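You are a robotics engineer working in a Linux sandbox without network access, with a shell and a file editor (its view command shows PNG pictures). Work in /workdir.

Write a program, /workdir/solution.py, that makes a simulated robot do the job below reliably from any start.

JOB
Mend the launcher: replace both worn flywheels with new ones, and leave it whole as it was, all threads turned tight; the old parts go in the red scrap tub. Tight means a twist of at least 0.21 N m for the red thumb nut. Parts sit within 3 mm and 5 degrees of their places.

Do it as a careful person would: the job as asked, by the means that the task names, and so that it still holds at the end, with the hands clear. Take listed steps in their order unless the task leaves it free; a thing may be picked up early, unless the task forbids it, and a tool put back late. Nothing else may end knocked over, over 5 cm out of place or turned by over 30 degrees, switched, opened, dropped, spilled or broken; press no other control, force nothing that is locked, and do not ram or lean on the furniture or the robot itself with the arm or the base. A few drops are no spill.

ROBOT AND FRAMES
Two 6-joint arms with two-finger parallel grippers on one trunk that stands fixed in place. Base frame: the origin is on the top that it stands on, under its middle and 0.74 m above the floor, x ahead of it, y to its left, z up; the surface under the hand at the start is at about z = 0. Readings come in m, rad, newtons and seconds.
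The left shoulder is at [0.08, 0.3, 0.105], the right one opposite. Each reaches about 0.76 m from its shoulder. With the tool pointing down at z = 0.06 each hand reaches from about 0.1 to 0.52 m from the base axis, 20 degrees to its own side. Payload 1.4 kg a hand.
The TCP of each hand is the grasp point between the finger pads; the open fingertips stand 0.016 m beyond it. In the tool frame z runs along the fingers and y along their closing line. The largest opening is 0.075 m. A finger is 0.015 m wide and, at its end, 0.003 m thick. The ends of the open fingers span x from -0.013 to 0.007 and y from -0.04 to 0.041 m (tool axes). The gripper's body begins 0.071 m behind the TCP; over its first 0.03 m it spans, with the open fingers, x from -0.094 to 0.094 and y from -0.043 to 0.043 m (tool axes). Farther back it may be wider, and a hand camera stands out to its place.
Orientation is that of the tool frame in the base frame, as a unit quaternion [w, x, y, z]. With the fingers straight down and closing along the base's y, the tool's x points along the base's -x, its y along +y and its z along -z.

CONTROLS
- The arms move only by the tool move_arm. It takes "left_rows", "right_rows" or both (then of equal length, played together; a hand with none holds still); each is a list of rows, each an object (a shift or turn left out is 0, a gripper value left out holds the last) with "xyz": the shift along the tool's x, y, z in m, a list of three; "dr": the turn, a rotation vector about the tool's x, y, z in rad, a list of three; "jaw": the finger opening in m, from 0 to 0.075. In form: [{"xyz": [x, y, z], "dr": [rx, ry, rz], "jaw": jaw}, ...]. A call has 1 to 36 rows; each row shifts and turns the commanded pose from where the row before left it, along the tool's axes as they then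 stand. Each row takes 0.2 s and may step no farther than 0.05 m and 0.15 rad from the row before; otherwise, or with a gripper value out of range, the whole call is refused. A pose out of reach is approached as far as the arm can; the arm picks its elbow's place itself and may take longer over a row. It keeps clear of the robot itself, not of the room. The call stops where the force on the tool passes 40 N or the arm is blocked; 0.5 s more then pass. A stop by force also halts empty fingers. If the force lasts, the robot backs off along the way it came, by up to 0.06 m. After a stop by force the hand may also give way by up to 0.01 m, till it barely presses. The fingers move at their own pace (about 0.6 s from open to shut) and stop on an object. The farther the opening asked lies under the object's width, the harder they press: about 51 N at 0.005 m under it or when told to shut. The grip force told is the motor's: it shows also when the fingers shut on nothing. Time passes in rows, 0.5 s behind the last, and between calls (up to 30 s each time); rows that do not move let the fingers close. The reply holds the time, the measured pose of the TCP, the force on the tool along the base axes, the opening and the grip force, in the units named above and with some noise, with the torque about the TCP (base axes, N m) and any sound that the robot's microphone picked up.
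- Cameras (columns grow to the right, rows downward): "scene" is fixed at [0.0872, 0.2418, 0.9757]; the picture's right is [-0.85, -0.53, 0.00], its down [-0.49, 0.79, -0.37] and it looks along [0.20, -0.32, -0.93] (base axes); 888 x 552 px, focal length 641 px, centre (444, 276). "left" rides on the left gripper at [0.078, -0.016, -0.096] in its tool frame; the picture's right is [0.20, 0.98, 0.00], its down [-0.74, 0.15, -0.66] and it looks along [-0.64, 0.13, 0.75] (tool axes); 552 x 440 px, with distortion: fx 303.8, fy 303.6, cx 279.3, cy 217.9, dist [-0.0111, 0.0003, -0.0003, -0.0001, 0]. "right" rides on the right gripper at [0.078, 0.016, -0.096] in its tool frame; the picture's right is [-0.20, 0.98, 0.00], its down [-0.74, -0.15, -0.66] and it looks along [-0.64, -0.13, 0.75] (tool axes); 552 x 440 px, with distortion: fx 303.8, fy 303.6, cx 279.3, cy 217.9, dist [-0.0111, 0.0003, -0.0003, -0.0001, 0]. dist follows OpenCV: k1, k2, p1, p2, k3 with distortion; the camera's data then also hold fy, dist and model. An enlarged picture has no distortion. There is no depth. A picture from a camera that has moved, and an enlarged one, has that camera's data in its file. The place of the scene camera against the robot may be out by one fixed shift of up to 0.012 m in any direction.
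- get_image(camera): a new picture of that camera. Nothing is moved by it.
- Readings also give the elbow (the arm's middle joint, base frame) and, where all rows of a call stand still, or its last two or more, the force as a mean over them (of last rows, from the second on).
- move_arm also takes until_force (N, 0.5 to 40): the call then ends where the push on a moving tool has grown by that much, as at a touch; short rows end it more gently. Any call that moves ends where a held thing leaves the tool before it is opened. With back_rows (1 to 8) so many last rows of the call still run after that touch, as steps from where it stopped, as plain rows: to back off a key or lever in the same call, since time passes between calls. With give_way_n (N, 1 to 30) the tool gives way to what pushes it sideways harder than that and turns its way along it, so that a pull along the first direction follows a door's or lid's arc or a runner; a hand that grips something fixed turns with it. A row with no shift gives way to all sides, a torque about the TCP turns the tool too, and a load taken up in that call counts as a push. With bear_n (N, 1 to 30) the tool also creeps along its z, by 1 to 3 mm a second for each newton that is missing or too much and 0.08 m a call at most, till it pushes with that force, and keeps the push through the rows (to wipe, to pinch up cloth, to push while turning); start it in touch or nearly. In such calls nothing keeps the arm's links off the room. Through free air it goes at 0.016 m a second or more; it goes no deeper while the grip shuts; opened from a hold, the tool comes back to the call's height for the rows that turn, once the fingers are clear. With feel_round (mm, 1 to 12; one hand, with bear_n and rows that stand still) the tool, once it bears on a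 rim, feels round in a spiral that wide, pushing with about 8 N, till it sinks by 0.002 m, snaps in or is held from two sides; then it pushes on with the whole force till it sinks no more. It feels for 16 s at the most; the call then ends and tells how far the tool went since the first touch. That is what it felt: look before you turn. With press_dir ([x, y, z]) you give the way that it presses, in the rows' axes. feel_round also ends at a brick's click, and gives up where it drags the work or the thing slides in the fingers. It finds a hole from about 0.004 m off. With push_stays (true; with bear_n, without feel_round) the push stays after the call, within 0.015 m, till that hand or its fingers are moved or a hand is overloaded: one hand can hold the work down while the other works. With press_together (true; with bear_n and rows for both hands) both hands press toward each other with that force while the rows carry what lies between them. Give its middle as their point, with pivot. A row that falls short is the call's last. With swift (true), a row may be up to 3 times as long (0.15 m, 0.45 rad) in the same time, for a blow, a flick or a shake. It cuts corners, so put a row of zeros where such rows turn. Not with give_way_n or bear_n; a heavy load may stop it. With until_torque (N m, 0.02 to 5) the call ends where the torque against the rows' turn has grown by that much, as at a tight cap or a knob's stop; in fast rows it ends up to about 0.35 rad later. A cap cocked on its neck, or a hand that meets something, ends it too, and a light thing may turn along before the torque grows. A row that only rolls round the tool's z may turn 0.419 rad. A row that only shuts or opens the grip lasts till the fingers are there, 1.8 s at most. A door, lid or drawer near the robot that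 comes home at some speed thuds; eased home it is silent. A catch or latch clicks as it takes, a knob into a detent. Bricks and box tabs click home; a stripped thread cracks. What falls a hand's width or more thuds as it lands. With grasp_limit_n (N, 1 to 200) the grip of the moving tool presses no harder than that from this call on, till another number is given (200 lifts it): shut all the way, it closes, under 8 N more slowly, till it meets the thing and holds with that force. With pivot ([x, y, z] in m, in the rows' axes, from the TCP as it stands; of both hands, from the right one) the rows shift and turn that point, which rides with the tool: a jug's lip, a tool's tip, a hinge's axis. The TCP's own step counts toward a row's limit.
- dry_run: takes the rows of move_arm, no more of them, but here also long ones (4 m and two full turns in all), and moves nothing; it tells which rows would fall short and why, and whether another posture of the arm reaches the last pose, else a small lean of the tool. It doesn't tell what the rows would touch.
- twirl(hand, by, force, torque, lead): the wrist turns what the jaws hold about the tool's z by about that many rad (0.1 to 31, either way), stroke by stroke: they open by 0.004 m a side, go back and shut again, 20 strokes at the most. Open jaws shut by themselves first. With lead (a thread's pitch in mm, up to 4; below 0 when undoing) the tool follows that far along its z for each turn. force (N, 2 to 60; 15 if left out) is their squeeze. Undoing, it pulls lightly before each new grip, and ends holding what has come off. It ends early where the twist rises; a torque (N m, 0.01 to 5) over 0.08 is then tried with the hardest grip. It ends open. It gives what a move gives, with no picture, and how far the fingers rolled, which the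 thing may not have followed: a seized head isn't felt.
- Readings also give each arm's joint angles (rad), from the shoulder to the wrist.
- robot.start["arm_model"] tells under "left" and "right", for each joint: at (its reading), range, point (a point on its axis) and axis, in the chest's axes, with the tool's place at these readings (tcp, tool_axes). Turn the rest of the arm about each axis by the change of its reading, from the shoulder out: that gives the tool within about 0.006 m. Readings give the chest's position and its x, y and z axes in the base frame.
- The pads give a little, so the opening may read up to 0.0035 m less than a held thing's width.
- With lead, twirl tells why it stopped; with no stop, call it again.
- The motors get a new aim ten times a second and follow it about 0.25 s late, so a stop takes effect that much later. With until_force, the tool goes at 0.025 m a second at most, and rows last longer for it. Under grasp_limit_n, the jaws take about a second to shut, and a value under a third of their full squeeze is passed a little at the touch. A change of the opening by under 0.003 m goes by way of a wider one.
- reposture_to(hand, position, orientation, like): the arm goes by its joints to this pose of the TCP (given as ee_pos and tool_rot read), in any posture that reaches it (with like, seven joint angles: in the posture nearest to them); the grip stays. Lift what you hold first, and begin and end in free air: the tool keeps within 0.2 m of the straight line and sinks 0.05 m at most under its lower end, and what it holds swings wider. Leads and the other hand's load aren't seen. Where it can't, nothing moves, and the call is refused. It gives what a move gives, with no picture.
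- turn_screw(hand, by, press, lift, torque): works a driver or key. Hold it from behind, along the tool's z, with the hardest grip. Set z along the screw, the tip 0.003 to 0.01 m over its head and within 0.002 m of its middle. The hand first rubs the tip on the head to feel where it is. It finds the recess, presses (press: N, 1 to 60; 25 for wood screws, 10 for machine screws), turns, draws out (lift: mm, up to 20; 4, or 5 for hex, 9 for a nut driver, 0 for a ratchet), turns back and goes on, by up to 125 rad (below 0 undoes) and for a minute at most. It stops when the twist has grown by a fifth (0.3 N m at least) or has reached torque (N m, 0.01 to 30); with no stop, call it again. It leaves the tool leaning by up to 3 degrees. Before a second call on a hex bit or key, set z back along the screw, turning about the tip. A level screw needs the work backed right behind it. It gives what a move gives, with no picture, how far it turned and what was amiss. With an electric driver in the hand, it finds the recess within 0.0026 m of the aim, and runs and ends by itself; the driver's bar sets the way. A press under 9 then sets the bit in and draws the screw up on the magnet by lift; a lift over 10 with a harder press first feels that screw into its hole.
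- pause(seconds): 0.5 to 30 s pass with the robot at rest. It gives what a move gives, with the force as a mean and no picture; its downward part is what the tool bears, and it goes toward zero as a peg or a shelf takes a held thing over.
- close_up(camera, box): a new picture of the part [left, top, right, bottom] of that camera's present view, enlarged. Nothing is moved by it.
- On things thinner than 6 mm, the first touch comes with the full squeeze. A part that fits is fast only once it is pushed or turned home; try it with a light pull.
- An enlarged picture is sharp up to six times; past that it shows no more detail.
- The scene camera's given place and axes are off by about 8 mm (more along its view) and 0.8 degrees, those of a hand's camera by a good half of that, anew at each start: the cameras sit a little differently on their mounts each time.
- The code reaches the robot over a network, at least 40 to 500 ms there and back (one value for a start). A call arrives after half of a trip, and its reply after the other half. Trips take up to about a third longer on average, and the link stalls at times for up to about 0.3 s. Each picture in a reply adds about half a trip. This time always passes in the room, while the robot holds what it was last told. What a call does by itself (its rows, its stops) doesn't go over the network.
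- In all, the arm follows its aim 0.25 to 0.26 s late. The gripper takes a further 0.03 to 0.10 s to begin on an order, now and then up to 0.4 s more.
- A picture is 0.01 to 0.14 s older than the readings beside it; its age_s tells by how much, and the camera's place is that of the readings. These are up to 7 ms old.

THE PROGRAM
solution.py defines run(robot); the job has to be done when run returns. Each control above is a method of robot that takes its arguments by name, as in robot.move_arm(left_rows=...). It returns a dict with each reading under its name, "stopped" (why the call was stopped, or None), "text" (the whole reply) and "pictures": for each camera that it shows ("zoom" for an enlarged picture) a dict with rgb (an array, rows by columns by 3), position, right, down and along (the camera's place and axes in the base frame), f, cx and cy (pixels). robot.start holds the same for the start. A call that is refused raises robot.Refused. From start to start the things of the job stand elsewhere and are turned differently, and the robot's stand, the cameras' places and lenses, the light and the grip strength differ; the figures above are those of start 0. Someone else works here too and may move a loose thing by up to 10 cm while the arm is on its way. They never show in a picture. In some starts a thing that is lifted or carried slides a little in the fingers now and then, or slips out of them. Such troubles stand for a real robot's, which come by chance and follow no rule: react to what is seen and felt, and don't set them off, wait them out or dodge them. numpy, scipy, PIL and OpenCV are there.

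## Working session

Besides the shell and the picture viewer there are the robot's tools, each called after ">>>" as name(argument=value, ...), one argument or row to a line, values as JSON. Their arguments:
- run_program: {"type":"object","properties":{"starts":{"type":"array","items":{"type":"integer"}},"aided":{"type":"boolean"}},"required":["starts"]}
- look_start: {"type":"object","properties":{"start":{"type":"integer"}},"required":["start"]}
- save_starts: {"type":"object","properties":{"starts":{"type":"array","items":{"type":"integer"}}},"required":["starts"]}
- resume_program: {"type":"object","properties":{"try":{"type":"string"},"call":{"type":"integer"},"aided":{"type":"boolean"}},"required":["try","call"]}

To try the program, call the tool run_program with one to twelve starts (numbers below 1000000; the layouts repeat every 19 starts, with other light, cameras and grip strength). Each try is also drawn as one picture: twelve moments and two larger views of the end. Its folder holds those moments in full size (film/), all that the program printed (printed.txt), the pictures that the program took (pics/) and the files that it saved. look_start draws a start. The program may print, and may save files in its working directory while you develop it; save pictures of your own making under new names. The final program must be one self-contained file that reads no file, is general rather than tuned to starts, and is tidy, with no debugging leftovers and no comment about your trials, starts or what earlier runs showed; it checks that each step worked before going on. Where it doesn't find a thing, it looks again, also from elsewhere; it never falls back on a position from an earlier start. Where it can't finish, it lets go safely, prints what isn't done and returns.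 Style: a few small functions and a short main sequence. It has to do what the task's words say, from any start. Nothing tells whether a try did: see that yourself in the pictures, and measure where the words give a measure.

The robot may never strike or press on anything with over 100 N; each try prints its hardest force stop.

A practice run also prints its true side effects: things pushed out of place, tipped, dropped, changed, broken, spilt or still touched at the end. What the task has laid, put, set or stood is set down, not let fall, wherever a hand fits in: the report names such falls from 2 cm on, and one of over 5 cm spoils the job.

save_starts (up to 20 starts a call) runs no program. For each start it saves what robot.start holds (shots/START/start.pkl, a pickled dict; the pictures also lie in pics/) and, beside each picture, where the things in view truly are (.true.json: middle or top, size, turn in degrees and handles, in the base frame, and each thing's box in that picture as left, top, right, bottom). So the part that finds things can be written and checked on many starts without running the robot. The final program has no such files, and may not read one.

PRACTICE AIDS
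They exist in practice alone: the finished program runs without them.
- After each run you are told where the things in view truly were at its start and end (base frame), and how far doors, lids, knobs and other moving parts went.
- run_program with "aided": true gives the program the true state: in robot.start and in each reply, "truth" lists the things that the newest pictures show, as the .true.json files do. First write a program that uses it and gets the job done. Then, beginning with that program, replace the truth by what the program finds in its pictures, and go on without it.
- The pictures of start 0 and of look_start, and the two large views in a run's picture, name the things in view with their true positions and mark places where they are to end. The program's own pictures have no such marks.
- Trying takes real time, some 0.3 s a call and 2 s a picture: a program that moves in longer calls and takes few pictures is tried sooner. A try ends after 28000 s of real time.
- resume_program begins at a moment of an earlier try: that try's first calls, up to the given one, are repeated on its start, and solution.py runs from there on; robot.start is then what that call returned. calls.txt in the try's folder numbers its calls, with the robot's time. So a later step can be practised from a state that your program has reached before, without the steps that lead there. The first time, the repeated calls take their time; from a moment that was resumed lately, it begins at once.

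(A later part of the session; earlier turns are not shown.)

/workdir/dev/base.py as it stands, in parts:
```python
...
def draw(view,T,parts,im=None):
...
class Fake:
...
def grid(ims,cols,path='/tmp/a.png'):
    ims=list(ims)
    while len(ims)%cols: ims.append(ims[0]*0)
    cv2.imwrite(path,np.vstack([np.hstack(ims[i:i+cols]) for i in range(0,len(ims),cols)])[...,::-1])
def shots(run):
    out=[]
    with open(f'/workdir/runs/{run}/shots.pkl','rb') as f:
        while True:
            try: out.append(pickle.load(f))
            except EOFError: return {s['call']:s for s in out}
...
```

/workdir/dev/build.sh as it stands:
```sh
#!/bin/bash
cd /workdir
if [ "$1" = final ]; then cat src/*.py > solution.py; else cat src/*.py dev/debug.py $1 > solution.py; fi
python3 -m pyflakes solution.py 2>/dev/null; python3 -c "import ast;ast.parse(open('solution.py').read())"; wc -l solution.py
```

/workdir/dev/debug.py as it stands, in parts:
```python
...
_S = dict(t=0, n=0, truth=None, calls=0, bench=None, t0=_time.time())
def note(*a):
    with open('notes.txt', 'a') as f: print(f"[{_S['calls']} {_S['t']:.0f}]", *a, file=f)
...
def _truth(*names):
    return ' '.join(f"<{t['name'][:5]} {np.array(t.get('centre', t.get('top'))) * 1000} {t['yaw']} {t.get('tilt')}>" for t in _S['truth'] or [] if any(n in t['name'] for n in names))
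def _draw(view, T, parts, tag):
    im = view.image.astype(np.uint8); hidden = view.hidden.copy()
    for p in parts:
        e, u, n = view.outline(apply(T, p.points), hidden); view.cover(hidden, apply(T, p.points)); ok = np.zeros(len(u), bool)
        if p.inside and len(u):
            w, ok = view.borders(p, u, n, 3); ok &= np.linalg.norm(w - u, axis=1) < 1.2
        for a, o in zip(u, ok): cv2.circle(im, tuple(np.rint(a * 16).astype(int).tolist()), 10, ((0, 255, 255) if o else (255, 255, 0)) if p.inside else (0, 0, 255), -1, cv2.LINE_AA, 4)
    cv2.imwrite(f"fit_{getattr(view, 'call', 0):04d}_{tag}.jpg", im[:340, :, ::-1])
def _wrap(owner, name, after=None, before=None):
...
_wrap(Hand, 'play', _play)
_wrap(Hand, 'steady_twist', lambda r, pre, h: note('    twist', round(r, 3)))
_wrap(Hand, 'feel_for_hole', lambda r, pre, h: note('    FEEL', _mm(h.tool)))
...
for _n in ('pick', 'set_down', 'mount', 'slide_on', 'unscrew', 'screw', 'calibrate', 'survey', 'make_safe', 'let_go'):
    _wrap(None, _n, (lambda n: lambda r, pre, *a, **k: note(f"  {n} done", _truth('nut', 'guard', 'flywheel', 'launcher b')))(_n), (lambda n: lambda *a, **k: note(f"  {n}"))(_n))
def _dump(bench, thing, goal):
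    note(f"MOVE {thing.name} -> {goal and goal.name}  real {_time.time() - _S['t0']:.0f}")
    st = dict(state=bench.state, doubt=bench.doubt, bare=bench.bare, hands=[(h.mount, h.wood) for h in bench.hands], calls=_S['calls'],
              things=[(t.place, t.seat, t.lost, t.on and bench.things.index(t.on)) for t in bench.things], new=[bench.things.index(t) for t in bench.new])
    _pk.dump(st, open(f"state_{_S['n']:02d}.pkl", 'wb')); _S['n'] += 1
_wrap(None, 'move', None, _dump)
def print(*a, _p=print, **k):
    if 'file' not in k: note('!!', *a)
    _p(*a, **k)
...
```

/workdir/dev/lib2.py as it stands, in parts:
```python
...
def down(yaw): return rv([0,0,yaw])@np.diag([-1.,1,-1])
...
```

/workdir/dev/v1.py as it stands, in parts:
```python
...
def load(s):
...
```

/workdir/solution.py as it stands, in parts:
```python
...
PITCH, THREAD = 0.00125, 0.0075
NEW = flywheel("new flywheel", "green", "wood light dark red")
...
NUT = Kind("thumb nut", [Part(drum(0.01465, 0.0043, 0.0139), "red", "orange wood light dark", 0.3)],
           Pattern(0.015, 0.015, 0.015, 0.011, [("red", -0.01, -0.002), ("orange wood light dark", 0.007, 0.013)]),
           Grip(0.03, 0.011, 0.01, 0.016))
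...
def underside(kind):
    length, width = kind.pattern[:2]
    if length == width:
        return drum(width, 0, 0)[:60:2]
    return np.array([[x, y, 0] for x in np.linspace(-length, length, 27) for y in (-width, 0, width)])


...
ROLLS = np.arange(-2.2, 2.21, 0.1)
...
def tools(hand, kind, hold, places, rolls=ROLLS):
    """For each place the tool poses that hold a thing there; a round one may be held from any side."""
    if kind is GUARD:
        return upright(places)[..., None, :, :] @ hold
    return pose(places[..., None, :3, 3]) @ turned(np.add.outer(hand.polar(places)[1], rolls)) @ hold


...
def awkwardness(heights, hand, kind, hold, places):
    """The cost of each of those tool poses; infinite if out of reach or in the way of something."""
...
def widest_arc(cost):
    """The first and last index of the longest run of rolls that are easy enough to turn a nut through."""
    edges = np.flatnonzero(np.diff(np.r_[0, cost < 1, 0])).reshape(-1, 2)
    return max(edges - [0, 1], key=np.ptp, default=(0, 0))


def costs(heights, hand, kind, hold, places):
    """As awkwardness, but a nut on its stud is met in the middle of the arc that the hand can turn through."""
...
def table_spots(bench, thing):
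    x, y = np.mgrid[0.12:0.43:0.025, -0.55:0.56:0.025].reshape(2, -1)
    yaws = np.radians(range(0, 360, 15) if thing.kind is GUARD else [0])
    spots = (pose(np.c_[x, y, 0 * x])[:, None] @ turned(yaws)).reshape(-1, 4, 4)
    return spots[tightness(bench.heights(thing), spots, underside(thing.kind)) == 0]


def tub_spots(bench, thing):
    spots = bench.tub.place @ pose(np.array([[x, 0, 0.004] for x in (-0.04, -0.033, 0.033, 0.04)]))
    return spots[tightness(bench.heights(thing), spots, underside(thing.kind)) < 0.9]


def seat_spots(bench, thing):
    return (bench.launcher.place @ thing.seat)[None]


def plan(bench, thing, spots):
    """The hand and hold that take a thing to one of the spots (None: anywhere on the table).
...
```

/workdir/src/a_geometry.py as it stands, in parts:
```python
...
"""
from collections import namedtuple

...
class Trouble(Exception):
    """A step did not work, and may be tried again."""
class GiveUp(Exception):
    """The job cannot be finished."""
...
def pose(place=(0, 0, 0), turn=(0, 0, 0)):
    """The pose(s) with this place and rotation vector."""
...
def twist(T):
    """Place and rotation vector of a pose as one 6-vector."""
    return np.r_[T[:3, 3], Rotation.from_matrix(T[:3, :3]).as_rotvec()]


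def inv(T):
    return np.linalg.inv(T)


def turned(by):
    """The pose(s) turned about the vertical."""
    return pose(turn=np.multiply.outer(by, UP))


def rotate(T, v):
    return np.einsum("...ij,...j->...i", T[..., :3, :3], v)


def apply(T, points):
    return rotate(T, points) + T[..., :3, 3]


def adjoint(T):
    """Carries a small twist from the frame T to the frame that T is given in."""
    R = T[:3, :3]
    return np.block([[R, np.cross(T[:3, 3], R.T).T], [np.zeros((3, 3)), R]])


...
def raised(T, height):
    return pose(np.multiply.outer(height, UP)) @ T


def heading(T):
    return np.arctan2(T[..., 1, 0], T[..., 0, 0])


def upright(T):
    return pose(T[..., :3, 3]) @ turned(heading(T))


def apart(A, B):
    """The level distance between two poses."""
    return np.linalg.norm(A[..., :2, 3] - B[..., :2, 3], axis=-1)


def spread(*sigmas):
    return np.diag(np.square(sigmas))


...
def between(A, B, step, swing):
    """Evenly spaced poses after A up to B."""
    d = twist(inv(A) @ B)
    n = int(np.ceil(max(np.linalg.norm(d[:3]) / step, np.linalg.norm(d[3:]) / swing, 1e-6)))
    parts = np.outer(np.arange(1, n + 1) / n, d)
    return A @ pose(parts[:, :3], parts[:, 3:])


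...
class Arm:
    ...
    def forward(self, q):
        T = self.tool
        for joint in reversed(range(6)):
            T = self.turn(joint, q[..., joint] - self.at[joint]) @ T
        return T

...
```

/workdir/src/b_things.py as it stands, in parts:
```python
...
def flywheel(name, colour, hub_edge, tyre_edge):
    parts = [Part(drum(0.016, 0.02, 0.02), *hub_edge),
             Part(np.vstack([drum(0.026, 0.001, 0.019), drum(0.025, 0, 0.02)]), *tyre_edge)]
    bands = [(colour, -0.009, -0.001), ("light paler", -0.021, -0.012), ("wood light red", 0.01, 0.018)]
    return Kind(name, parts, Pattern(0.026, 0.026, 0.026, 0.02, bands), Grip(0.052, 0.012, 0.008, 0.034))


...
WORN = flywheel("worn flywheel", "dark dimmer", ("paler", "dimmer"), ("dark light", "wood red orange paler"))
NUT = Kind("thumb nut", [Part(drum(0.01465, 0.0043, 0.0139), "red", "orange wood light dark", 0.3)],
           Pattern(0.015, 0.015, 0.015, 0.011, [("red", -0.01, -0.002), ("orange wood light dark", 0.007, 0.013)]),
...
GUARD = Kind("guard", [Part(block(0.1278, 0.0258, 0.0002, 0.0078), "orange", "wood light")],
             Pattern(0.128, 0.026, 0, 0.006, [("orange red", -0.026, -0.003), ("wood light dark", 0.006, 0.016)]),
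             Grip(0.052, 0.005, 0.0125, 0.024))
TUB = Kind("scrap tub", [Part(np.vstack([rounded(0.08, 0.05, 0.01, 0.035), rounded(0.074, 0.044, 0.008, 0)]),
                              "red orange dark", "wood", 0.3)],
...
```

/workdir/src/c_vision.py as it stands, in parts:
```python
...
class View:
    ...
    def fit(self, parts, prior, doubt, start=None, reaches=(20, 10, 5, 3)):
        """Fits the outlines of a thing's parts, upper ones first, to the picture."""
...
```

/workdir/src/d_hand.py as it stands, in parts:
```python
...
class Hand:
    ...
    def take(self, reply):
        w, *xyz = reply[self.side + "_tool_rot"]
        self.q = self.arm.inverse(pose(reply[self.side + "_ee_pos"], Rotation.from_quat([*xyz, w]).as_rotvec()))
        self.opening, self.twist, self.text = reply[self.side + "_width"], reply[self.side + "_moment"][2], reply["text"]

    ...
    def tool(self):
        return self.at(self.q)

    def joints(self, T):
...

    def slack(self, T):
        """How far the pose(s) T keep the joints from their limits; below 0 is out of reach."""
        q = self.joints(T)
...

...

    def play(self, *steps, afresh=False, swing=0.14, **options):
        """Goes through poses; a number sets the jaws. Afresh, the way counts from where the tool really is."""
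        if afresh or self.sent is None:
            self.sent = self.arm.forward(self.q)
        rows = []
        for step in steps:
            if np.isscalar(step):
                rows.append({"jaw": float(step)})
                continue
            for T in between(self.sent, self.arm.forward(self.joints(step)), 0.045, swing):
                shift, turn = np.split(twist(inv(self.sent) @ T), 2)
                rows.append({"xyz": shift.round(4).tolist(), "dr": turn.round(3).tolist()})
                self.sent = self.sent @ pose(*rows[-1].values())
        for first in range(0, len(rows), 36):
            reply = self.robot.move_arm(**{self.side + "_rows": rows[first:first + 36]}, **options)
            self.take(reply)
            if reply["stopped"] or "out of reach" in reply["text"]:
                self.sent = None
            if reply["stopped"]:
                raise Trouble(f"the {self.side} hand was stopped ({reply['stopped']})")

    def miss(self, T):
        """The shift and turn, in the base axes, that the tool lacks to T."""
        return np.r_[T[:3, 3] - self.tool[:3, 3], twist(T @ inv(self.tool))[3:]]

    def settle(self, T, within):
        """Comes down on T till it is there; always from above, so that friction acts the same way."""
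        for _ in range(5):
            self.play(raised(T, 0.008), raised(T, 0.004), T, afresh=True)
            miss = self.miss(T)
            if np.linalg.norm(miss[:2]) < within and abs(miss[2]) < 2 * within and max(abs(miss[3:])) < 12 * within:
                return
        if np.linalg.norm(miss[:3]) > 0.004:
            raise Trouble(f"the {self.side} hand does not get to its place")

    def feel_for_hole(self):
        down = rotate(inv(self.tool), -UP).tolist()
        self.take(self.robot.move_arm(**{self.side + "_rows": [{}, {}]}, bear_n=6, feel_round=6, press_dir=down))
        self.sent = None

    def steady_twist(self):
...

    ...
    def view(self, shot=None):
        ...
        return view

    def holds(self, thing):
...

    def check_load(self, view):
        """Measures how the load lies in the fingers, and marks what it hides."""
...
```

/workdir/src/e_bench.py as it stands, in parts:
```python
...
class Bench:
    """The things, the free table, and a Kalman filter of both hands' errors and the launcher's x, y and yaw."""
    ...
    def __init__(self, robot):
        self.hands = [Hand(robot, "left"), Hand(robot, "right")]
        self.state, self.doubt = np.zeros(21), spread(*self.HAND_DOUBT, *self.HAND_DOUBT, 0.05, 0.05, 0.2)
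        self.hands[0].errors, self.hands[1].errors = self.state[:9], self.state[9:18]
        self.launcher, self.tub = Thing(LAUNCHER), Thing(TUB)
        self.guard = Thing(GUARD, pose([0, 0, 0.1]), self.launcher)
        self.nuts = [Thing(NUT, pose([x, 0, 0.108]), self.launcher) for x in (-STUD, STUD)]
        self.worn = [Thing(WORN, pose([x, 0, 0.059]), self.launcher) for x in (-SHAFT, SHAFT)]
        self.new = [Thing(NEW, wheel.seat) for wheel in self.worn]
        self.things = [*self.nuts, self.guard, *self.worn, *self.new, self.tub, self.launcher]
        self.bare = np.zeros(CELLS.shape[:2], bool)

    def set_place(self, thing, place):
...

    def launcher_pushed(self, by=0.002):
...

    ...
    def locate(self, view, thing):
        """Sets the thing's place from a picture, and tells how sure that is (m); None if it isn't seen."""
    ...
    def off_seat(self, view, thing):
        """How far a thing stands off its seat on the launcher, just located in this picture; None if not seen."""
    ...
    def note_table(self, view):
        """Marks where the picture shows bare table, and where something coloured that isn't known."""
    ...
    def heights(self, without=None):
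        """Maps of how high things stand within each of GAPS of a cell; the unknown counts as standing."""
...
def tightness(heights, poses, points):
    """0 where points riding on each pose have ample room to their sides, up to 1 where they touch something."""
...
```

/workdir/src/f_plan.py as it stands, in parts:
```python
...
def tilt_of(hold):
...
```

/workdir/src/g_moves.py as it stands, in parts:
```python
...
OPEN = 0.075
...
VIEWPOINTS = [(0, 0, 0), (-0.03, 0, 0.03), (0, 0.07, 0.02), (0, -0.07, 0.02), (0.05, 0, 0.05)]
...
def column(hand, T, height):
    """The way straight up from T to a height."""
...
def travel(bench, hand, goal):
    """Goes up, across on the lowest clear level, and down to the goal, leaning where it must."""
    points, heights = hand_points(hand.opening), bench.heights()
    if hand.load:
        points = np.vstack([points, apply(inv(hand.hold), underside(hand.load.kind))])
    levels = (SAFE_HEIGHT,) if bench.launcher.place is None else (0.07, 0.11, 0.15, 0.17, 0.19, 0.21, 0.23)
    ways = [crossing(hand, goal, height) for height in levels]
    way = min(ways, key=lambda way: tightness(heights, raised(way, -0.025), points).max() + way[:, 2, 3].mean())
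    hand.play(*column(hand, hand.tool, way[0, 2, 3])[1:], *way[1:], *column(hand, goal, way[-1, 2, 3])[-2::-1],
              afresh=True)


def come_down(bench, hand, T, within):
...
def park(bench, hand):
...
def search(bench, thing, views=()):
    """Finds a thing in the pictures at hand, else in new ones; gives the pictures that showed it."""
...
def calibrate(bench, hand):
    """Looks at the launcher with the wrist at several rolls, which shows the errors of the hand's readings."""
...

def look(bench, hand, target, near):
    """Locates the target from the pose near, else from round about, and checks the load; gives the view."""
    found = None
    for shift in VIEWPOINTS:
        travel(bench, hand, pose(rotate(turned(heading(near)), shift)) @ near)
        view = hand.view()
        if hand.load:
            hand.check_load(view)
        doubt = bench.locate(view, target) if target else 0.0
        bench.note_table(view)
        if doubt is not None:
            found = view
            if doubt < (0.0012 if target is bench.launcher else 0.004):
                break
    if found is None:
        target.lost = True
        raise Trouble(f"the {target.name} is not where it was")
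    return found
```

```bash
cd /workdir && sed -i 's/drum(0.016, 0.02, 0.02)/drum(0.0167, 0.0202, 0.0202)/; s/drum(0.026, 0.001, 0.019), drum(0.025, 0, 0.02)/drum(0.026, 0.0013, 0.0187), drum(0.0247, 0, 0.02)/; s/rounded(0.08, 0.05, 0.01, 0.035), rounded(0.074, 0.044, 0.008, 0)/rounded(0.0795, 0.0495, 0.0125, 0.035), rounded(0.0745, 0.045, 0.008, 0)/; s/drum(0.01465, 0.0043, 0.0139)/drum(0.01465, 0.004, 0.0139)/' src/b_things.py; python3 dev/v3.py 019_start0 019_start1; awk -F'[][ ]' '$2>=390 && $2<=447' runs/019_start0/notes.txt | cut -c1-150 | sed 's/ done.*/ done/'
```

```text
held thumb nut 0.91/31 0.84/26 1.00/29 0.97/29
thumb nut 0.91/39 0.98/44 0.92/24 1.00/19 0.97/29 0.98/44 0.95/40
held guard 0.93/138 0.84/127 0.84/129 0.97/147 0.83/122 0.81/121 0.83/123 0.93/115
guard 1.00/130 1.00/152 1.00/144 1.00/151 1.00/145 1.00/147 1.00/146 1.00/139 1.00/135 1.00/143 1.00/138 1.00/139 1.00/137 1.00/139 1.00/137 1.00/176
held worn flywheel 0.89/111 0.90/111 0.88/114 0.88/94 0.96/103 0.92/99 0.95/102 0.97/104
scrap tub 0.97/139 0.97/172 0.97/146 0.99/167 0.99/134 1.00/92 0.76/139 0.84/129 0.75/145 0.92/156 0.92/163 0.44/61 0.54/71
worn flywheel 0.95/117 0.97/122 0.97/124 0.87/107 0.82/94
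new flywheel 1.00/123 0.97/115 0.98/123 0.99/119
held new flywheel 0.99/127 0.99/127 0.95/119
[390 722]     locate new flywheel r390 94/123,95/123 sd=0.4 at [ 195.3  -201.66   -1.85] yaw -177.8 d=[0.42 0.48 0.25]
[391 724]       r 1 at [ 195.2 -201.3   71.6] miss [0. 0. 0.] [0. 0. 0.] f [-0.1  0.3  0.7] m -0.04 w 69.7 g 0.0
[392 725]       r 3 at [ 196.5 -201.1   41.5] miss [-1.2 -0.5 -1.3] [0.1 0.1 0.1] f [-0.8  0.6  0.5] m 0.0 w 69.7 g 0.0
[393 726]       r 3 at [ 194.7 -201.9   18.4] miss [ 0.7  0.2 -0.2] [-0.2 -0.3 -0. ] f [0.2 0.9 0.8] m 0.05 w 69.7 g 0.0
[394 728]       r 1 at [ 194.8 -201.7   18. ] miss [0. 0. 0.] [0. 0. 0.] f [0.7 1.2 1.1] m 0.01 w 50.7 g 51.0
[395 729]       r 1 at [ 194.8 -203.    45. ] miss [0.5 1.3 3.1] [ 0.  -0.4 -0. ] f [-0.5  0.9 -2. ] m 0.02 w 50.7 g 50.5
[395 729]   pick done
[395 729]   mount
[395 729]   slide_on
[396 733]       r 16 at [206.   43.9 138.3] miss [-0.4  0.3 -5.6] [-0.7  0.1  0.1] f [ 0.6 -0.2  0.4] m 0.0 w 50.7 g 50.7
[397 733]     load new flywheel 90/126 shift [-1.27 -0.04  0.42] turn [-0.02 -0.56 -0.01]
[397 733]     locate launcher r397 103/104,103/104,103/104 sd=0.4 at [215.18  93.78   0.29] yaw 82.6 d=[ 2.77 -0.42  0.38] e=[ 2.07 -1.79 -0.28] [ 0.1
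[398 735]       r 3 at [207.2  43.1 114.9] miss [ 1.8 -0.9  1.7] [ 0.5 -0.1 -0.1] f [1.6 6.  1.3] m 0.04 w 50.7 g 50.8
[399 736]       r 3 at [210.4  42.8 113.1] miss [-1.3 -0.6  3.5] [ 0.3 -0.1  0. ] f [1.2 2.6 0.3] m 0.02 w 50.7 g 51.0
[400 737]       r 3 at [209.5  42.2 117.3] miss [-0.4 -0.  -0.6] [ 0.3 -0.1 -0.1] f [0.3 2.4 0.5] m 0.0 w 50.7 g 51.3
[401 738]       r 1 at [208.8  42.8 109.1] miss [ 0.2 -0.6 -2.4] [-0.1 -0.2 -0.2] f [0.6 4.2 4.5] m 0.02 w 50.7 g 51.1
[401 738]   slide_on done
[402 739]       r 1 at [208.5  42.1 104. ] miss [  0.6   0.1 -16.4] [-1.8  0.4 -0.2] f [-0.8  1.9  2.2] m 0.03 w 50.7 g 50.8
[403 740]       reply None heard: snap
[403 740]       r 1 at [208.1  42.6  76.7] miss [ 0.9 -0.4 -4.1] [-0.6 -0.2 -0.1] f [ 0.1  0.9 -0.3] m 0.04 w 50.7 g 51.1
[403 740]   let_go
[404 741]       r 2 at [209.   41.3  80.8] miss [ 0.1  0.9 -1.2] [-0.3 -0.2  0.2] f [-1.6 -0.2 -0.7] m -0.02 w 60.8 g 0.0
[405 742]       r 3 at [208.1  41.1 119.8] miss [ 1.   1.1 -0.1] [-0.2 -0.1  0.1] f [ 0.4 -1.1 -0.9] m 0.01 w 74.8 g 0.0
[405 742]   let_go done
[406 744]       r 3 at [209.2  41.7 134.7] miss [-0.1  0.5 -5. ] [-0.4  0.4  0.2] f [-0.7 -3.5 -1.2] m 0.04 w 74.8 g 0.1
[407 744]     locate launcher r407 215/245,216/245,206/245 sd=0.3 at [213.74  93.3   -0.05] yaw 82.7 d=[-0.84 -0.18 -0.12] e=[0.45 0.44 0.26] [-0.12 -
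[407 744]     off_seat new flywheel 95/120,95/120,95/120 -1.5
[407 744]   mount done
[407 744] MOVE new flywheel -> launcher  real 838
[407 744]   plan new flywheel at [414.32   3.28  -0.49] left tilt 0.0 relay False
[409 755]       r 23 at [ 186.5 -455.9  189.7] miss [-2.2 -0.8  0.3] [ 0.5 -0.3 -0.7] f [-0.2  1.5 -1.6] m -0.02 w 74.8 g 0.0
[409 755]   pick
[410 756]       l 1 at [183.9 458.5 190.4] miss [0. 0. 0.] [0. 0. 0.] f [ 0.8 -0.1  0.3] m -0.01 w 75.0 g 0.1
[411 764]       l 18 at [415.6   5.7  71.8] miss [-1.3 -2.5 -1.8] [-0.   0.3 -0.7] f [-5.7  5.4 -2. ] m 0.03 w 75.0 g 0.0
[412 764]     locate new flywheel l412 90/118,90/118 sd=0.5 at [414.02   5.75  -0.29] yaw 0.7 d=[-0.29  2.47  0.2 ]
[413 765]       l 1 at [415.8   5.3  71.9] miss [0. 0. 0.] [0. 0. 0.] f [-0.3  0.2 -0.5] m 0.03 w 70.0 g 0.1
[414 766]       l 3 at [416.6   5.   43.9] miss [-2.6  0.8 -2.2] [ 0.1  0.2 -0.3] f [ 2.2 -2.   2.8] m 0.04 w 70.0 g 0.1
[415 767]       l 3 at [413.7   5.   20.4] miss [ 0.4  0.7 -0.7] [-0.1 -0.1  0.2] f [0.4 0.  0.8] m 0.04 w 70.0 g 0.1
[416 768]       l 3 at [414.3   4.8  19.3] miss [-0.3  0.9  0.4] [ 0.  -0.   0.2] f [ 1.  -1.3  0.8] m 0.04 w 70.0 g 0.1
[417 770]       l 3 at [412.9   5.9  17.2] miss [ 1.1 -0.2  2.5] [-0.2 -0.2  0.2] f [ 4.1 -3.6  0.8] m -0.01 w 70.0 g 0.0
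[418 771]       l 3 at [412.5   5.8  17.3] miss [ 1.5 -0.1  2.4] [-0.1 -0.1  0.2] f [ 5.9 -5.4  0. ] m -0.07 w 70.0 g 0.0
[419 772]       l 3 at [415.1   4.7  22.1] miss [-1.1  1.1 -2.4] [0.3 0.3 0. ] f [ 1.8 -0.1 -0.3] m 0.02 w 70.0 g 0.0
[420 774]       l 1 at [414.    5.6  20.2] miss [0. 0. 0.] [0. 0. 0.] f [-0.7  0.9  0.4] m -0.03 w 51.0 g 51.0
[421 775]       l 1 at [412.    7.1  43.8] miss [ 2.  -1.3  5.9] [-0.5 -0.5 -0.1] f [ 0.3  0.9 -1.5] m -0.08 w 51.0 g 51.1
[421 775]   pick done
[421 775]   mount
[421 775]   slide_on
[422 779]       l 19 at [223.7 142.6 137.2] miss [-3.2  1.1 -4.1] [0.6 0.6 0.2] f [ 0.8 -0.7 -0.1] m -0.02 w 51.0 g 51.0
[423 779]     load new flywheel 86/124 shift [ 0.38 -0.05 -1.33] turn [ 0.   -2.91 -0.  ]
[423 779]     locate launcher l423 108/122,108/122,108/122 sd=0.4 at [213.62  91.93   0.26] yaw 82.5 d=[-0.52 -1.39  0.27] e=[-0.96 -0.24 -0.07] [ 0.2
[424 781]       l 3 at [219.7 140.8 115. ] miss [ 1.1  0.6 -0.3] [ 0.3  0.1 -0.1] f [0.1 0.3 0.3] m -0.02 w 51.0 g 51.1
[425 782]       l 3 at [219.6 142.  114.2] miss [ 1.3 -0.6  0.5] [ 0.2 -0.1 -0.2] f [0.8 0.1 1. ] m -0.04 w 51.0 g 50.7
[426 784]       l 3 at [221.  141.8 115.5] miss [-0.2 -0.4 -0.7] [ 0.2 -0.1 -0.1] f [-0.5 -1.  -0.8] m 0.03 w 51.0 g 50.9
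[427 785]       l 3 at [221.7 140.8 114.6] miss [-0.8  0.6  0.2] [-0.1 -0.  -0.1] f [ 0.5 -0.1  0.7] m 0.0 w 50.7 g 51.2
[428 786]       l 3 at [221.1 141.7 113.5] miss [-0.2 -0.3  1.2] [-0.3 -0.1 -0. ] f [ 0.4 -1.   1.1] m 0.02 w 50.7 g 51.3
[429 787]       l 1 at [221.  141.8 104.1] miss [-0.1 -0.4  0.6] [-0.3 -0.  -0. ] f [0.4 0.3 0.7] m -0.02 w 50.7 g 51.0
[429 787]   slide_on done
[430 788]       l 1 at [221.2 141.7  92.5] miss [-0.3 -0.3 -6.8] [ 0.2  0.4 -0.1] f [ 0.5 -1.3  4.7] m 0.0 w 50.7 g 50.9
[431 789]       l 1 at [221.2 141.4  88.6] miss [ -0.4  -0.1 -17.9] [ 0.7  0.9 -0.1] f [ 2.  -1.5 14.1] m -0.04 w 50.7 g 50.7
[432 790]       l 1 at [221.2 141.9  79.3] miss [ -0.4  -0.5 -14.6] [ 0.8  0.9 -0.1] f [ 0.5 -0.3  4.5] m -0.03 w 50.7 g 51.4
[433 790]       reply None heard: snap
[433 790]       l 1 at [220.9 141.2  76.8] miss [ -0.1   0.2 -19.1] [ 0.7  0.9 -0. ] f [ 1.2 -1.3 13.9] m 0.02 w 50.7 g 50.9
[433 790]   let_go
[434 792]       l 2 at [218.2 144.3  77.3] miss [ 2.6 -2.9  0.5] [-0.3 -0.1  0.1] f [-2.4  2.8 -0.8] m 0.01 w 60.8 g 0.1
[435 793]       l 3 at [220.3 142.8 113.9] miss [ 0.6 -1.4  3.8] [-0.6 -0.5 -0.1] f [-0.6  0.1 -1.3] m 0.02 w 74.8 g 0.0
[435 793]   let_go done
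[436 795]       l 4 at [221.4 141.2 131.8] miss [-0.6  0.1 -4. ] [0.3 1.  0.2] f [ 0.3 -0.2  1. ] m -0.01 w 74.8 g 0.0
[437 795]     locate launcher l437 238/283,238/283,238/283 sd=0.3 at [213.97  92.99  -0.15] yaw 82.6 d=[-0.01  0.2  -0.19] e=[ 0.87 -0.2   0.42] [-0.1
[437 795]     off_seat new flywheel 93/119,91/119,93/119 -0.8
[437 795]   mount done
[437 795] MOVE guard -> launcher  real 885
[437 795]   plan guard at [320.98 -23.79  -0.89] left tilt 0.1 relay False
[437 795]   pick
[438 796]       l 1 at [221.2 141.  131.7] miss [0. 0. 0.] [0. 0. 0.] f [-0.1  0.4  0.4] m 0.0 w 74.8 g 0.0
[439 800]       l 11 at [321.  -23.9  67.1] miss [ 0.3  1.3 -0.6] [ 0.   0.  -0.1] f [ 0.9 -1.3  0.9] m -0.01 w 74.8 g 0.1
[440 800]     locate guard l440 136/151,135/151 sd=1.7 at [319.69 -27.32   1.15] yaw 75.2 d=[-1.28 -3.53  2.05]
[441 801]       l 1 at [320.3 -23.8  66.2] miss [0. 0. 0.] [0. 0. 0.] f [0.6 0.1 0.6] m 0.01 w 69.7 g 0.0
[442 802]       l 3 at [320.6 -26.4  39.7] miss [-0.6  0.3  0.9] [ 0.2 -0.3 -0. ] f [ 1.2 -1.   0.7] m 0.03 w 69.7 g 0.1
[443 804]       l 3 at [319.6 -25.3  20.5] miss [ 0.4 -0.8 -2. ] [ 0.1  0.2 -0.1] f [ 0.5 -0.3  0.1] m 0.01 w 69.7 g 0.0
[444 805]       l 3 at [319.3 -26.1  17.5] miss [ 0.7 -0.   1.1] [0.1 0.1 0.2] f [-3.3  5.1  0.2] m -0.08 w 69.7 g 0.0
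[445 806]       l 1 at [320.1 -26.1  17. ] miss [0. 0. 0.] [0. 0. 0.] f [-1.3  2.4 -0.1] m -0.01 w 51.2 g 51.2
[446 807]       l 1 at [318.6 -22.8  36.7] miss [ 1.4 -3.3 11.9] [-1.2 -0.8 -0. ] f [-0.4 -0.4 -3.4] m 0.0 w 51.2 g 51.0
[446 807] !! Trying again: the guard did not come along.
[446 807]   make_safe
[446 807]   set_down
[447 809]       l 3 at [320.5 -24.1  78.2] miss [-0.2  0.3 -0.7] [-0.2 -0.2  0.1] f [-0.6  1.3 -2.6] m 0.04 w 51.2 g 51.2
```

```bash
cd /workdir && cat > /tmp/t.py <<'EOF'
exec(open('/workdir/dev/base.py').read())
ims=[]
for run,c in (('019_start0',178),('019_start1',220),('019_start0',448)):
    s=shots(run)[c]; B=Bench(Fake(0)); H=B.hands[s['side']=='right']; H.errors=s['errors']; H.mount=s['mount']; H.wood=s['wood']; v=H.view(s['shot'])
    T=inv(s['hold']@H.mount); A=adjoint(s['hold']); D=A@spread(0.003,0.0004,0.003,0.015,0.06,0.01)@A.T
    f=v.fit(GUARD.parts,T,D,reaches=(30,15,8,4,3)); ims.append(draw(v,f.pose,GUARD.parts)); print(np.sqrt(np.diag(inv(inv(D)+0.3*f.weight)))*1000, tilt_of(s['hold']))
grid(ims,3)
EOF
python3 /tmp/t.py
```

```text
[ 2.102  0.112  0.284 11.134  3.713  1.866] 0.3000000000000005
[ 3.005  0.175  0.626 13.267 10.585  3.009] 0.2999999999999994
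[ 2.062  0.113  0.365 11.834  5.544  1.895] 0.09999999999999723
```

View /tmp/a.png

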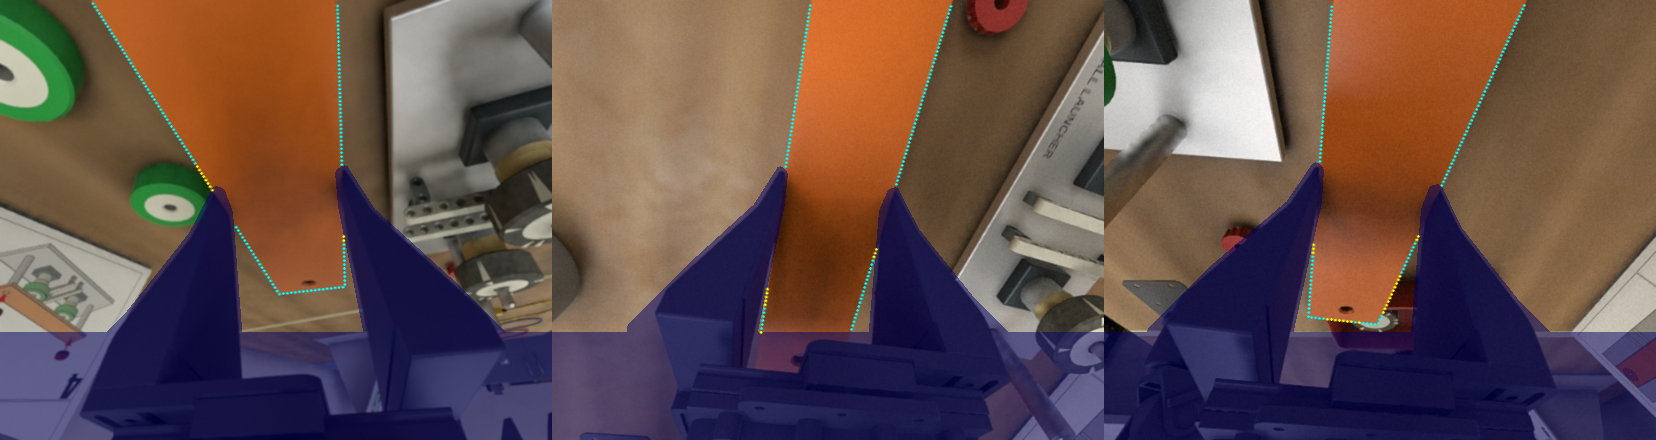

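```bash
cd /workdir && python3 - <<'EOF'
s=open('src/d_hand.py').read()
a=s.index('    def play(');b=s.index('    def miss(')
s=s[:a]+'''    def play(self, *steps, catch_up=0.0, swing=0.14, **options):
        """Goes through poses; a number sets the jaws. It first makes up for this share of the tool's lag."""
        here, rows = self.arm.forward(self.q), []
        sent = here if self.sent is None else self.sent @ pose(*np.split(catch_up * twist(inv(self.sent) @ here), 2))
        for step in steps:
            if np.isscalar(step):
                rows.append({"jaw": float(step)})
                continue
            for T in between(sent, self.arm.forward(self.joints(step)), 0.045, swing):
                shift, turn = np.split(twist(inv(sent) @ T), 2)
                rows.append({"xyz": shift.round(4).tolist(), "dr": turn.round(3).tolist()})  # as the robot rounds them
                sent = sent @ pose(*rows[-1].values())
        self.sent = None
        for first in range(0, len(rows), 36):
            reply = self.robot.move_arm(**{self.side + "_rows": rows[first:first + 36]}, **options)
            self.take(reply)
            if reply["stopped"]:
                raise Trouble(f"the {self.side} hand was stopped ({reply['stopped']})")
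        self.sent = None if "out of reach" in self.text else sent

'''+s[b:]
a=s.index('    def settle(');b=s.index('    def feel_for_hole')
s=s[:a]+'''    def settle(self, T, within):
        """Comes down on T till it is there; always from above, so that friction acts the same way."""
        for _ in range(6):
            self.play(raised(T, 0.01), raised(T, 0.004), T, T, T, catch_up=0.7)
            miss = self.miss(T)
            if np.linalg.norm(miss[:2]) < within and abs(miss[2]) < 2 * within and max(abs(miss[3:])) < 10 * within:
                return
        if np.linalg.norm(miss[:2]) > 0.004 or abs(miss[2]) > 0.007:
            raise Trouble(f"the {self.side} hand does not get to its place")

'''+s[b:]
open('src/d_hand.py','w').write(s)

s=open('src/g_moves.py').read()
s=s.replace('''    hand.play(*column(hand, hand.tool, way[0, 2, 3])[1:], *way[1:], *column(hand, goal, way[-1, 2, 3])[-2::-1],
              afresh=True)
''','''    up, down = column(hand, hand.tool, way[0, 2, 3]), column(hand, goal, way[-1, 2, 3])[::-1]
    hand.play(*up[1:], *way[1:], *down[1:], catch_up=0.3)
''')
a=s.index('def look(')
s=s[:a]+'''def look(bench, hand, target, near):
    """Locates the target from the pose near, else from round about, and checks the load.

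    It gives how far the target stands off its seat, if it is on the launcher.
    """
    seated = target is not None and target.on is bench.launcher
    missing = anchor = bench.launcher if seated else target
    for shift in VIEWPOINTS:
        travel(bench, hand, pose(rotate(turned(heading(near)), shift)) @ near)
        view = hand.view()
        if hand.load:
            hand.check_load(view)
        doubt = bench.locate(view, anchor) if anchor else 0.0
        bench.note_table(view)
        if doubt is None:
            continue
        seen = bench.off_seat(view, target) if seated else 0.0
        if seen is None:
            missing = missing and target
            continue
        missing, rise = None, seen
        if doubt < (0.0012 if anchor is bench.launcher else 0.003):
            break
    if missing:
        missing.lost, missing.on = True, None
        raise Trouble(f"the {missing.name} is not where it was")
    return rise
'''
open('src/g_moves.py','w').write(s)
EOF
cat > src/h_handling.py <<'EOF'


# ---------------------------------------------------------------- thumb nuts

TIGHT = 0.28  # N m read beyond the wrist's friction; leaves room for the reading's error
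AJAR = 0.042


def nut_arc(bench, hand, nut, hold):
    """The lowest and highest roll through which the hand can turn a nut on its stud."""
    cost = awkwardness(bench.heights(nut), hand, NUT, hold, seat_spots(bench, nut))[0]
    low, high = ROLLS[list(widest_arc(cost))]
    if high - low < 0.4:
        raise Trouble("there is no room to turn the thumb nut")
    return low, high


def stroke(hand, nut, hold, rolls, turns, jaw, squeeze):
    """Sets the jaws, then rolls about the stud, at the height of a nut that is so many turns off its seat."""
    steps = int(abs(rolls[1] - rolls[0]) * (1 + 4 * tilt_of(hold)) / 0.42) + 2
    way = tools(hand, NUT, hold, nut.place, np.linspace(*rolls, steps))
    way = raised(way, np.clip(PITCH * np.linspace(*turns, steps), 0, THREAD))
    hand.play(jaw, *way[1:], swing=0.44, swift=True, grasp_limit_n=squeeze)
    if jaw == 0 and not hand.holds(nut):
        raise Trouble("the thumb nut is not between the fingers")
    return way[-1]


def unscrew(bench, hand, nut, hold, roll, turns):
    """Turns a nut off its thread, stroke by stroke; ends holding it, and gives the tool's pose."""
    low, high = nut_arc(bench, hand, nut, hold)
    while turns < 10:
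        before, turns = turns, turns + (high - roll) / (2 * np.pi)
        top = stroke(hand, nut, hold, (roll, high), (before, turns), 0, 30)
        if PITCH * turns > THREAD + 0.0003:
            height = hand.tool[2, 3]
            hand.play(raised(top, 0.008), raised(top, 0.008))
            if hand.tool[2, 3] - height > 0.0035:
                return top
            hand.play(top)
        stroke(hand, nut, hold, (high, low), (turns, turns), AJAR, 30)
        roll = low
    raise Trouble("the thumb nut does not come off")


def screw(bench, hand, nut, hold, roll, turns):
    """Runs a nut down its stud and turns it tight; the light grip slips before the thread can strip."""
    low, high = nut_arc(bench, hand, nut, hold)
    stroke(hand, nut, hold, (roll, low), (turns, turns), AJAR, 20)
    friction, squeeze, twist_now = hand.steady_twist(), 20, 0
    while turns > -4 and squeeze < 40:
        roll = min(high, low + max(1.2, 2 * np.pi * turns))
        stroke(hand, nut, hold, (low, roll), (turns, turns), AJAR, squeeze)
        before, turns = turns, turns - (roll - low) / (2 * np.pi)
        stroke(hand, nut, hold, (roll, low), (before - 1, turns - 1), 0, squeeze)
        if turns < 1:
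            twist_before, twist_now = twist_now, hand.steady_twist() - friction
            if twist_now > TIGHT:
                return
            squeeze += 3 * (min(twist_before, twist_now) > 0.12)
    raise Trouble("the thumb nut does not get tight")


# ---------------------------------------------------------------- taking and putting

def approach(bench, hand, thing, hold):
    """Looks at a thing and brings the fingers round it; gives the tool's pose and roll, and the thing's rise."""
    choice = costs(bench.heights(thing), hand, thing.kind, hold, thing.place[None]).argmin()
    planned = tools(hand, thing.kind, hold, thing.place)[choice]
    hand.play(OPEN)
    rise = look(bench, hand, thing, raised(planned, 0.05))
    grip, rise = tools(hand, thing.kind, hold, thing.place)[choice], rise * (rise > 0.002)
    if apart(planned, grip) > 0.012 or abs(twist(inv(planned) @ grip)[5]) > 0.1:
        raise Trouble(f"the {thing.name} has moved")
    hand.play(thing.kind.grip.width + 0.018)
    come_down(bench, hand, raised(grip, rise + 0.022), 0.003)
    hand.settle(raised(grip, rise), 0.001)
    if thing.on is bench.launcher:
        bench.launcher_pushed()
    return raised(grip, rise), ROLLS[choice], rise


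def pick(bench, hand, thing, hold):
    """Takes a thing from the table or off the launcher."""
    grip, roll, rise = approach(bench, hand, thing, hold)
    clearance = thing.kind.grip.entry - rise if thing.on is bench.launcher else 0.015
    if thing.on is bench.launcher and thing.kind is NUT:
        grip, clearance = unscrew(bench, hand, thing, hold, roll, rise / PITCH), NUT.grip.entry - THREAD
    else:
        hand.play(0, grasp_limit_n=200)
        if not hand.holds(thing):
            raise Trouble(f"the fingers missed the {thing.name}")
    hand.load, hand.hold, thing.place, thing.on = thing, hold, None, None
    hand.play(*column(hand, grip, grip[2, 3] + clearance + 0.022)[1:])
    if not hand.holds(thing) or hand.tool[2, 3] < grip[2, 3] + clearance:
        raise Trouble(f"the {thing.name} did not come along")


def aim(bench, hand, spots, landmark, height):
    """Takes the load over the best spot and looks from there; gives the tool's final pose."""
    thing = hand.load
    cost = costs(bench.heights(), hand, thing.kind, hand.hold, spots) + 2 * apart(spots, hand.tool)[:, None]
    if not len(spots) or cost.min() == np.inf:
        raise Trouble(f"the {thing.name} cannot be put down as it is held")
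    best, choice = np.unravel_index(cost.argmin(), cost.shape)
    spot, before = spots[best], landmark and landmark.place
    planned = tools(hand, thing.kind, hand.hold, spot)[choice]
    look(bench, hand, landmark, raised(planned, height))
    if landmark:
        spot = landmark.place @ inv(before) @ spot
    elif tightness(bench.heights(), spot, underside(thing.kind)) > 0.6:
        raise Trouble(f"something lies where the {thing.name} was to go")
    goal = tools(hand, thing.kind, hand.hold, spot)[choice]
    if apart(planned, goal) > 0.02 or hand.slack(goal) < -0.04:
        raise Trouble(f"the place for the {thing.name} has shifted")
    return goal


def withdraw(hand, T, opening):
    """Eases off to T, opens the fingers and lifts them clear."""
    hand.play(T, opening)
    hand.play(*column(hand, T, T[2, 3] + 0.04)[1:], OPEN)


def let_go(bench, hand, goal, on=None):
    """Leaves the load where it has come to rest over the goal, and looks at it; gives its rise off its seat."""
    thing, hand.load, rest = hand.load, None, raised(goal, -hand.miss(goal)[2])
    thing.on = on
    bench.set_place(thing, on.place @ thing.seat if on else upright(rest @ inv(hand.hold)))
    withdraw(hand, rest, thing.kind.grip.width + 0.009)
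    return look(bench, hand, thing, raised(goal, 0.055))


def set_down(bench, hand, spots, landmark=None):
    """Sets the load down on the table or in the tub."""
    goal = aim(bench, hand, spots, landmark, 0.06)
    come_down(bench, hand, raised(goal, 0.04 if landmark else 0.02), 0.002)
    hand.play(*raised(goal, np.array([0.012, 0.006, 0.002, -0.002, -0.006, -0.006])))
    if hand.miss(goal)[2] < -0.012:
        raise Trouble(f"something is under the {hand.load.name}")
    let_go(bench, hand, goal)


def started(bench, hand):
    """Whether all of the load has sunk below the top of its shaft or studs."""
    thing = hand.load
    if thing.kind is GUARD:
        hand.check_load(hand.view())
    highest = apply(inv(bench.launcher.place @ thing.seat) @ hand.tool @ inv(hand.hold), underside(thing.kind))[:, 2].max()
    return highest < thing.kind.grip.entry - 0.0045


def slide_on(bench, hand):
    """Gets the load started on its shaft or studs; gives the tool's pose at the seat."""
    thing, entry = hand.load, hand.load.kind.grip.entry
    for _ in range(4):
        goal = aim(bench, hand, seat_spots(bench, thing), bench.launcher, entry + 0.02)
        come_down(bench, hand, raised(goal, entry + 0.004), 0.0006)
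        bench.launcher_pushed()
        probe = entry - np.array([0.0, 0.004, 0.008, 0.012, 0.012])
        hand.play(*raised(goal, probe))
        if started(bench, hand):
            return goal
        hand.play(raised(goal, entry - 0.002))
        hand.feel_for_hole()
        goal = pose(-hand.miss(goal)[:3] * [1, 1, 0]) @ goal
        hand.play(*raised(goal, probe[-2:]))
        if started(bench, hand):
            return goal
        hand.play(raised(goal, entry + 0.02))
    raise Trouble(f"the {thing.name} does not go on")


def mount(bench, hand):
    """Puts a flywheel or the guard home on the launcher, or a nut on the start of its thread."""
    thing, goal = hand.load, slide_on(bench, hand)
    if thing.kind is GUARD:
        hand.play(*raised(goal, np.array([0.006, 0.001, -0.004, -0.004])))
    if thing.kind is NEW:
        for push in (-0.012, -0.002, 0.007, 0.014, 0.021):
            hand.play(raised(goal, -push))
            if "snap" in hand.text:
                break
    if let_go(bench, hand, goal, bench.launcher) > 0.0025 + THREAD * (thing.kind is NUT):
        raise Trouble(f"the {thing.name} does not sit right")
EOF
cat > src/i_job.py <<'EOF'


# ---------------------------------------------------------------- the job

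def make_safe(bench, hand):
    """After a trouble: sets down what the hand still holds, and gets the fingers clear."""
    thing = hand.load
    for _ in range(3):
        if hand.load and hand.holds(thing):
            with suppress(Trouble):
                set_down(bench, hand, table_spots(bench, thing))
    if hand.load and hand.holds(thing):
        with suppress(Trouble):
            hand.play(*column(hand, hand.tool, 0.012), until_force=15)
    if hand.load:
        hand.load, below = None, upright(hand.tool @ inv(hand.hold))
        bench.set_place(thing, raised(below, -below[2, 3]))
    hand.sent = None
    withdraw(hand, hand.tool, min(OPEN, hand.opening + 0.012))


def get_ready(bench, thing, spots):
    """Plans a step, and takes the other hand out of the way."""
    hand, hold, stops = plan(bench, thing, spots)
    park(bench, bench.hands[hand is bench.hands[0]])
    bench.busy = hand
    return hand, hold, stops


def set_aside(bench, thing):
    if thing.on is bench.launcher:
        hand, hold, _ = get_ready(bench, thing, None)
        pick(bench, hand, thing, hold)
        set_down(bench, hand, table_spots(bench, thing))
    return True


def scrap(bench, wheel):
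    spots = tub_spots(bench, wheel)
    hand, hold, stops = get_ready(bench, wheel, spots)
    pick(bench, hand, wheel, hold)
    set_down(bench, hand, *((spots, bench.tub) if stops is None else (stops,)))
    inside = inv(bench.tub.place) @ wheel.place
    if (abs(inside[:2, 3]) < (0.06, 0.03)).all():
        wheel.on, wheel.seat = bench.tub, inside
    return wheel.on is bench.tub


def fit_on(bench, thing):
    hand, hold, stops = get_ready(bench, thing, seat_spots(bench, thing))
    pick(bench, hand, thing, hold)
    if stops is None:
        mount(bench, hand)
    else:
        set_down(bench, hand, stops)
    return thing.on is bench.launcher


def tighten(bench, nut):
    if nut.on is not bench.launcher and not fit_on(bench, nut):
        return False
    hand, hold, _ = get_ready(bench, nut, None)
    grip, roll, rise = approach(bench, hand, nut, hold)
    screw(bench, hand, nut, hold, roll, rise / PITCH)
    hand.sent = None
    withdraw(hand, hand.tool, AJAR)
    if look(bench, hand, nut, raised(grip, 0.05 - rise)) > 0.002:
        raise Trouble("the thumb nut is not down on the guard")
    return True


def persist(bench, step, thing):
    """Does a step until it has worked, starting over after each trouble."""
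    for _ in range(8):
        bench.busy = None
        try:
            for wanted in (bench.launcher, bench.tub, thing):
                if wanted.lost:
                    search(bench, wanted)
            if step(bench, thing):
                return
        except Trouble as trouble:
            print(f"Trying again: {trouble}.")
            if bench.busy:
                with suppress(Trouble):
                    make_safe(bench, bench.busy)
            else:
                thing.lost = thing.on is None
    raise GiveUp(f"every attempt with the {thing.name} failed")


def get_bearings(bench, launcher):
    """Finds the launcher, calibrates both hands on it, then finds the rest and the free table."""
    views = search(bench, launcher)
    for view in views:
        bench.locate(view, launcher)
        bench.note_table(view)
    for hand in bench.hands:
        calibrate(bench, hand)
    for thing in (bench.tub, *bench.new):
        search(bench, thing, views)
    bench.bare[:] = False
    for view in views:
        bench.note_table(view)
    for new, worn in zip(*(sorted(wheels, key=lambda wheel: wheel.place[1, 3]) for wheels in (bench.new, bench.worn))):
        new.seat = worn.seat
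    return True


def run(robot):
    bench = Bench(robot)
    to_do = [(get_bearings, bench.launcher)]
    to_do += [(set_aside, thing) for thing in (*bench.nuts, bench.guard)]
    to_do += [(scrap, wheel) for wheel in bench.worn]
    to_do += [(fit_on, thing) for thing in (*bench.new, bench.guard)]
    to_do += [(tighten, nut) for nut in bench.nuts]
    try:
        while to_do:
            persist(bench, *to_do[0])
            del to_do[0]
        print("The launcher is mended.")
    except (GiveUp, robot.Refused) as reason:
        print(f"Stopping: {reason}. Not done:",
              ", ".join(f"{step.__name__.replace('_', ' ')} ({thing.name})" for step, thing in to_do))
    for hand in bench.hands:
        with suppress(Trouble, robot.Refused):
            if hand.load:
                make_safe(bench, hand)
            park(bench, hand)
EOF
sed -i 's/^from collections import namedtuple$/from collections import namedtuple\nfrom contextlib import suppress/' src/a_geometry.py
sed -i 's/^        self.bare = np.zeros(CELLS.shape\[:2\], bool)$/        self.bare, self.busy = np.zeros(CELLS.shape[:2], bool), None/' src/e_bench.py
python3 - <<'EOF'
s=open('/workdir/dev/debug.py').read()
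s=s.replace('''def _dump(bench, thing, goal):
    note(f"MOVE {thing.name} -> {goal and goal.name}  real {_time.time() - _S['t0']:.0f}")''','''def _dump(bench, step, thing):
    note(f"MOVE {_S['n']} {step.__name__} {thing.name}  real {_time.time() - _S['t0']:.0f}")''')
s=s.replace("_wrap(None, 'move', None, _dump)","_wrap(None, 'persist', None, _dump)\n_wrap(None, 'started', lambda r, pre, b, h: note('    started', r, (apply(inv(b.launcher.place @ h.load.seat) @ h.tool @ inv(h.hold), underside(h.load.kind))[:, 2].max() * 1000 - h.load.kind.grip.entry * 1000).round(1)))")
s=s.replace("_wrap(Hand, 'steady_twist', lambda r, pre, h: note('    twist', round(r, 3)))","_wrap(Hand, 'steady_twist', lambda r, pre, h: note('    twist', round(r, 3), 'first', pre, 'last', h.twist, _truth('nut')), lambda h: h.twist)")
s=s.replace("""note(f"  {n} done", _truth('nut', 'guard', 'flywheel', 'launcher b'))""","""note(f"  {n} done", _changes())""")
s=s.replace("def _draw(","""def _changes():
    now = {f"<{t['name'].replace('red ', '')[:5]} {' '.join(str(round(v * 1000)) for v in t.get('centre', t.get('top')))} y{t['yaw']:.0f} t{t.get('tilt')}>" for t in _S['truth'] or []}
    new = now - _S.setdefault('seen', set()); _S['seen'] |= now
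    return ' '.join(sorted(new))
def _draw(""",1)
open('/workdir/dev/debug.py','w').write(s)
EOF
cat > dev/n.sh <<'EOF'
#!/bin/bash
# n.sh RUN [from to [all]]
f=/workdir/runs/$1/notes.txt
if [ -n "$4" ]; then awk -F'[][ ]' -v a=$2 -v b=$3 '$2>=a && $2<=b' $f | cut -c1-170
elif [ -n "$2" ]; then awk -F'[][ ]' -v a=$2 -v b=$3 '$2>=a && $2<=b' $f | grep -v '^\[[0-9 ]*\]       [lr] [0-9]' | grep -vE '^\[[0-9 ]*\]   [a-z_]*( done )?$' | cut -c1-170
else grep -E '!!|END|started|FEEL|Error|reply' $f | grep -vE 'heard: (pop|snap)$' | cut -c1-170; fi
EOF
chmod +x dev/n.sh; dev/build.sh; grep -n afresh solution.py
```

```text
1400 solution.py
```

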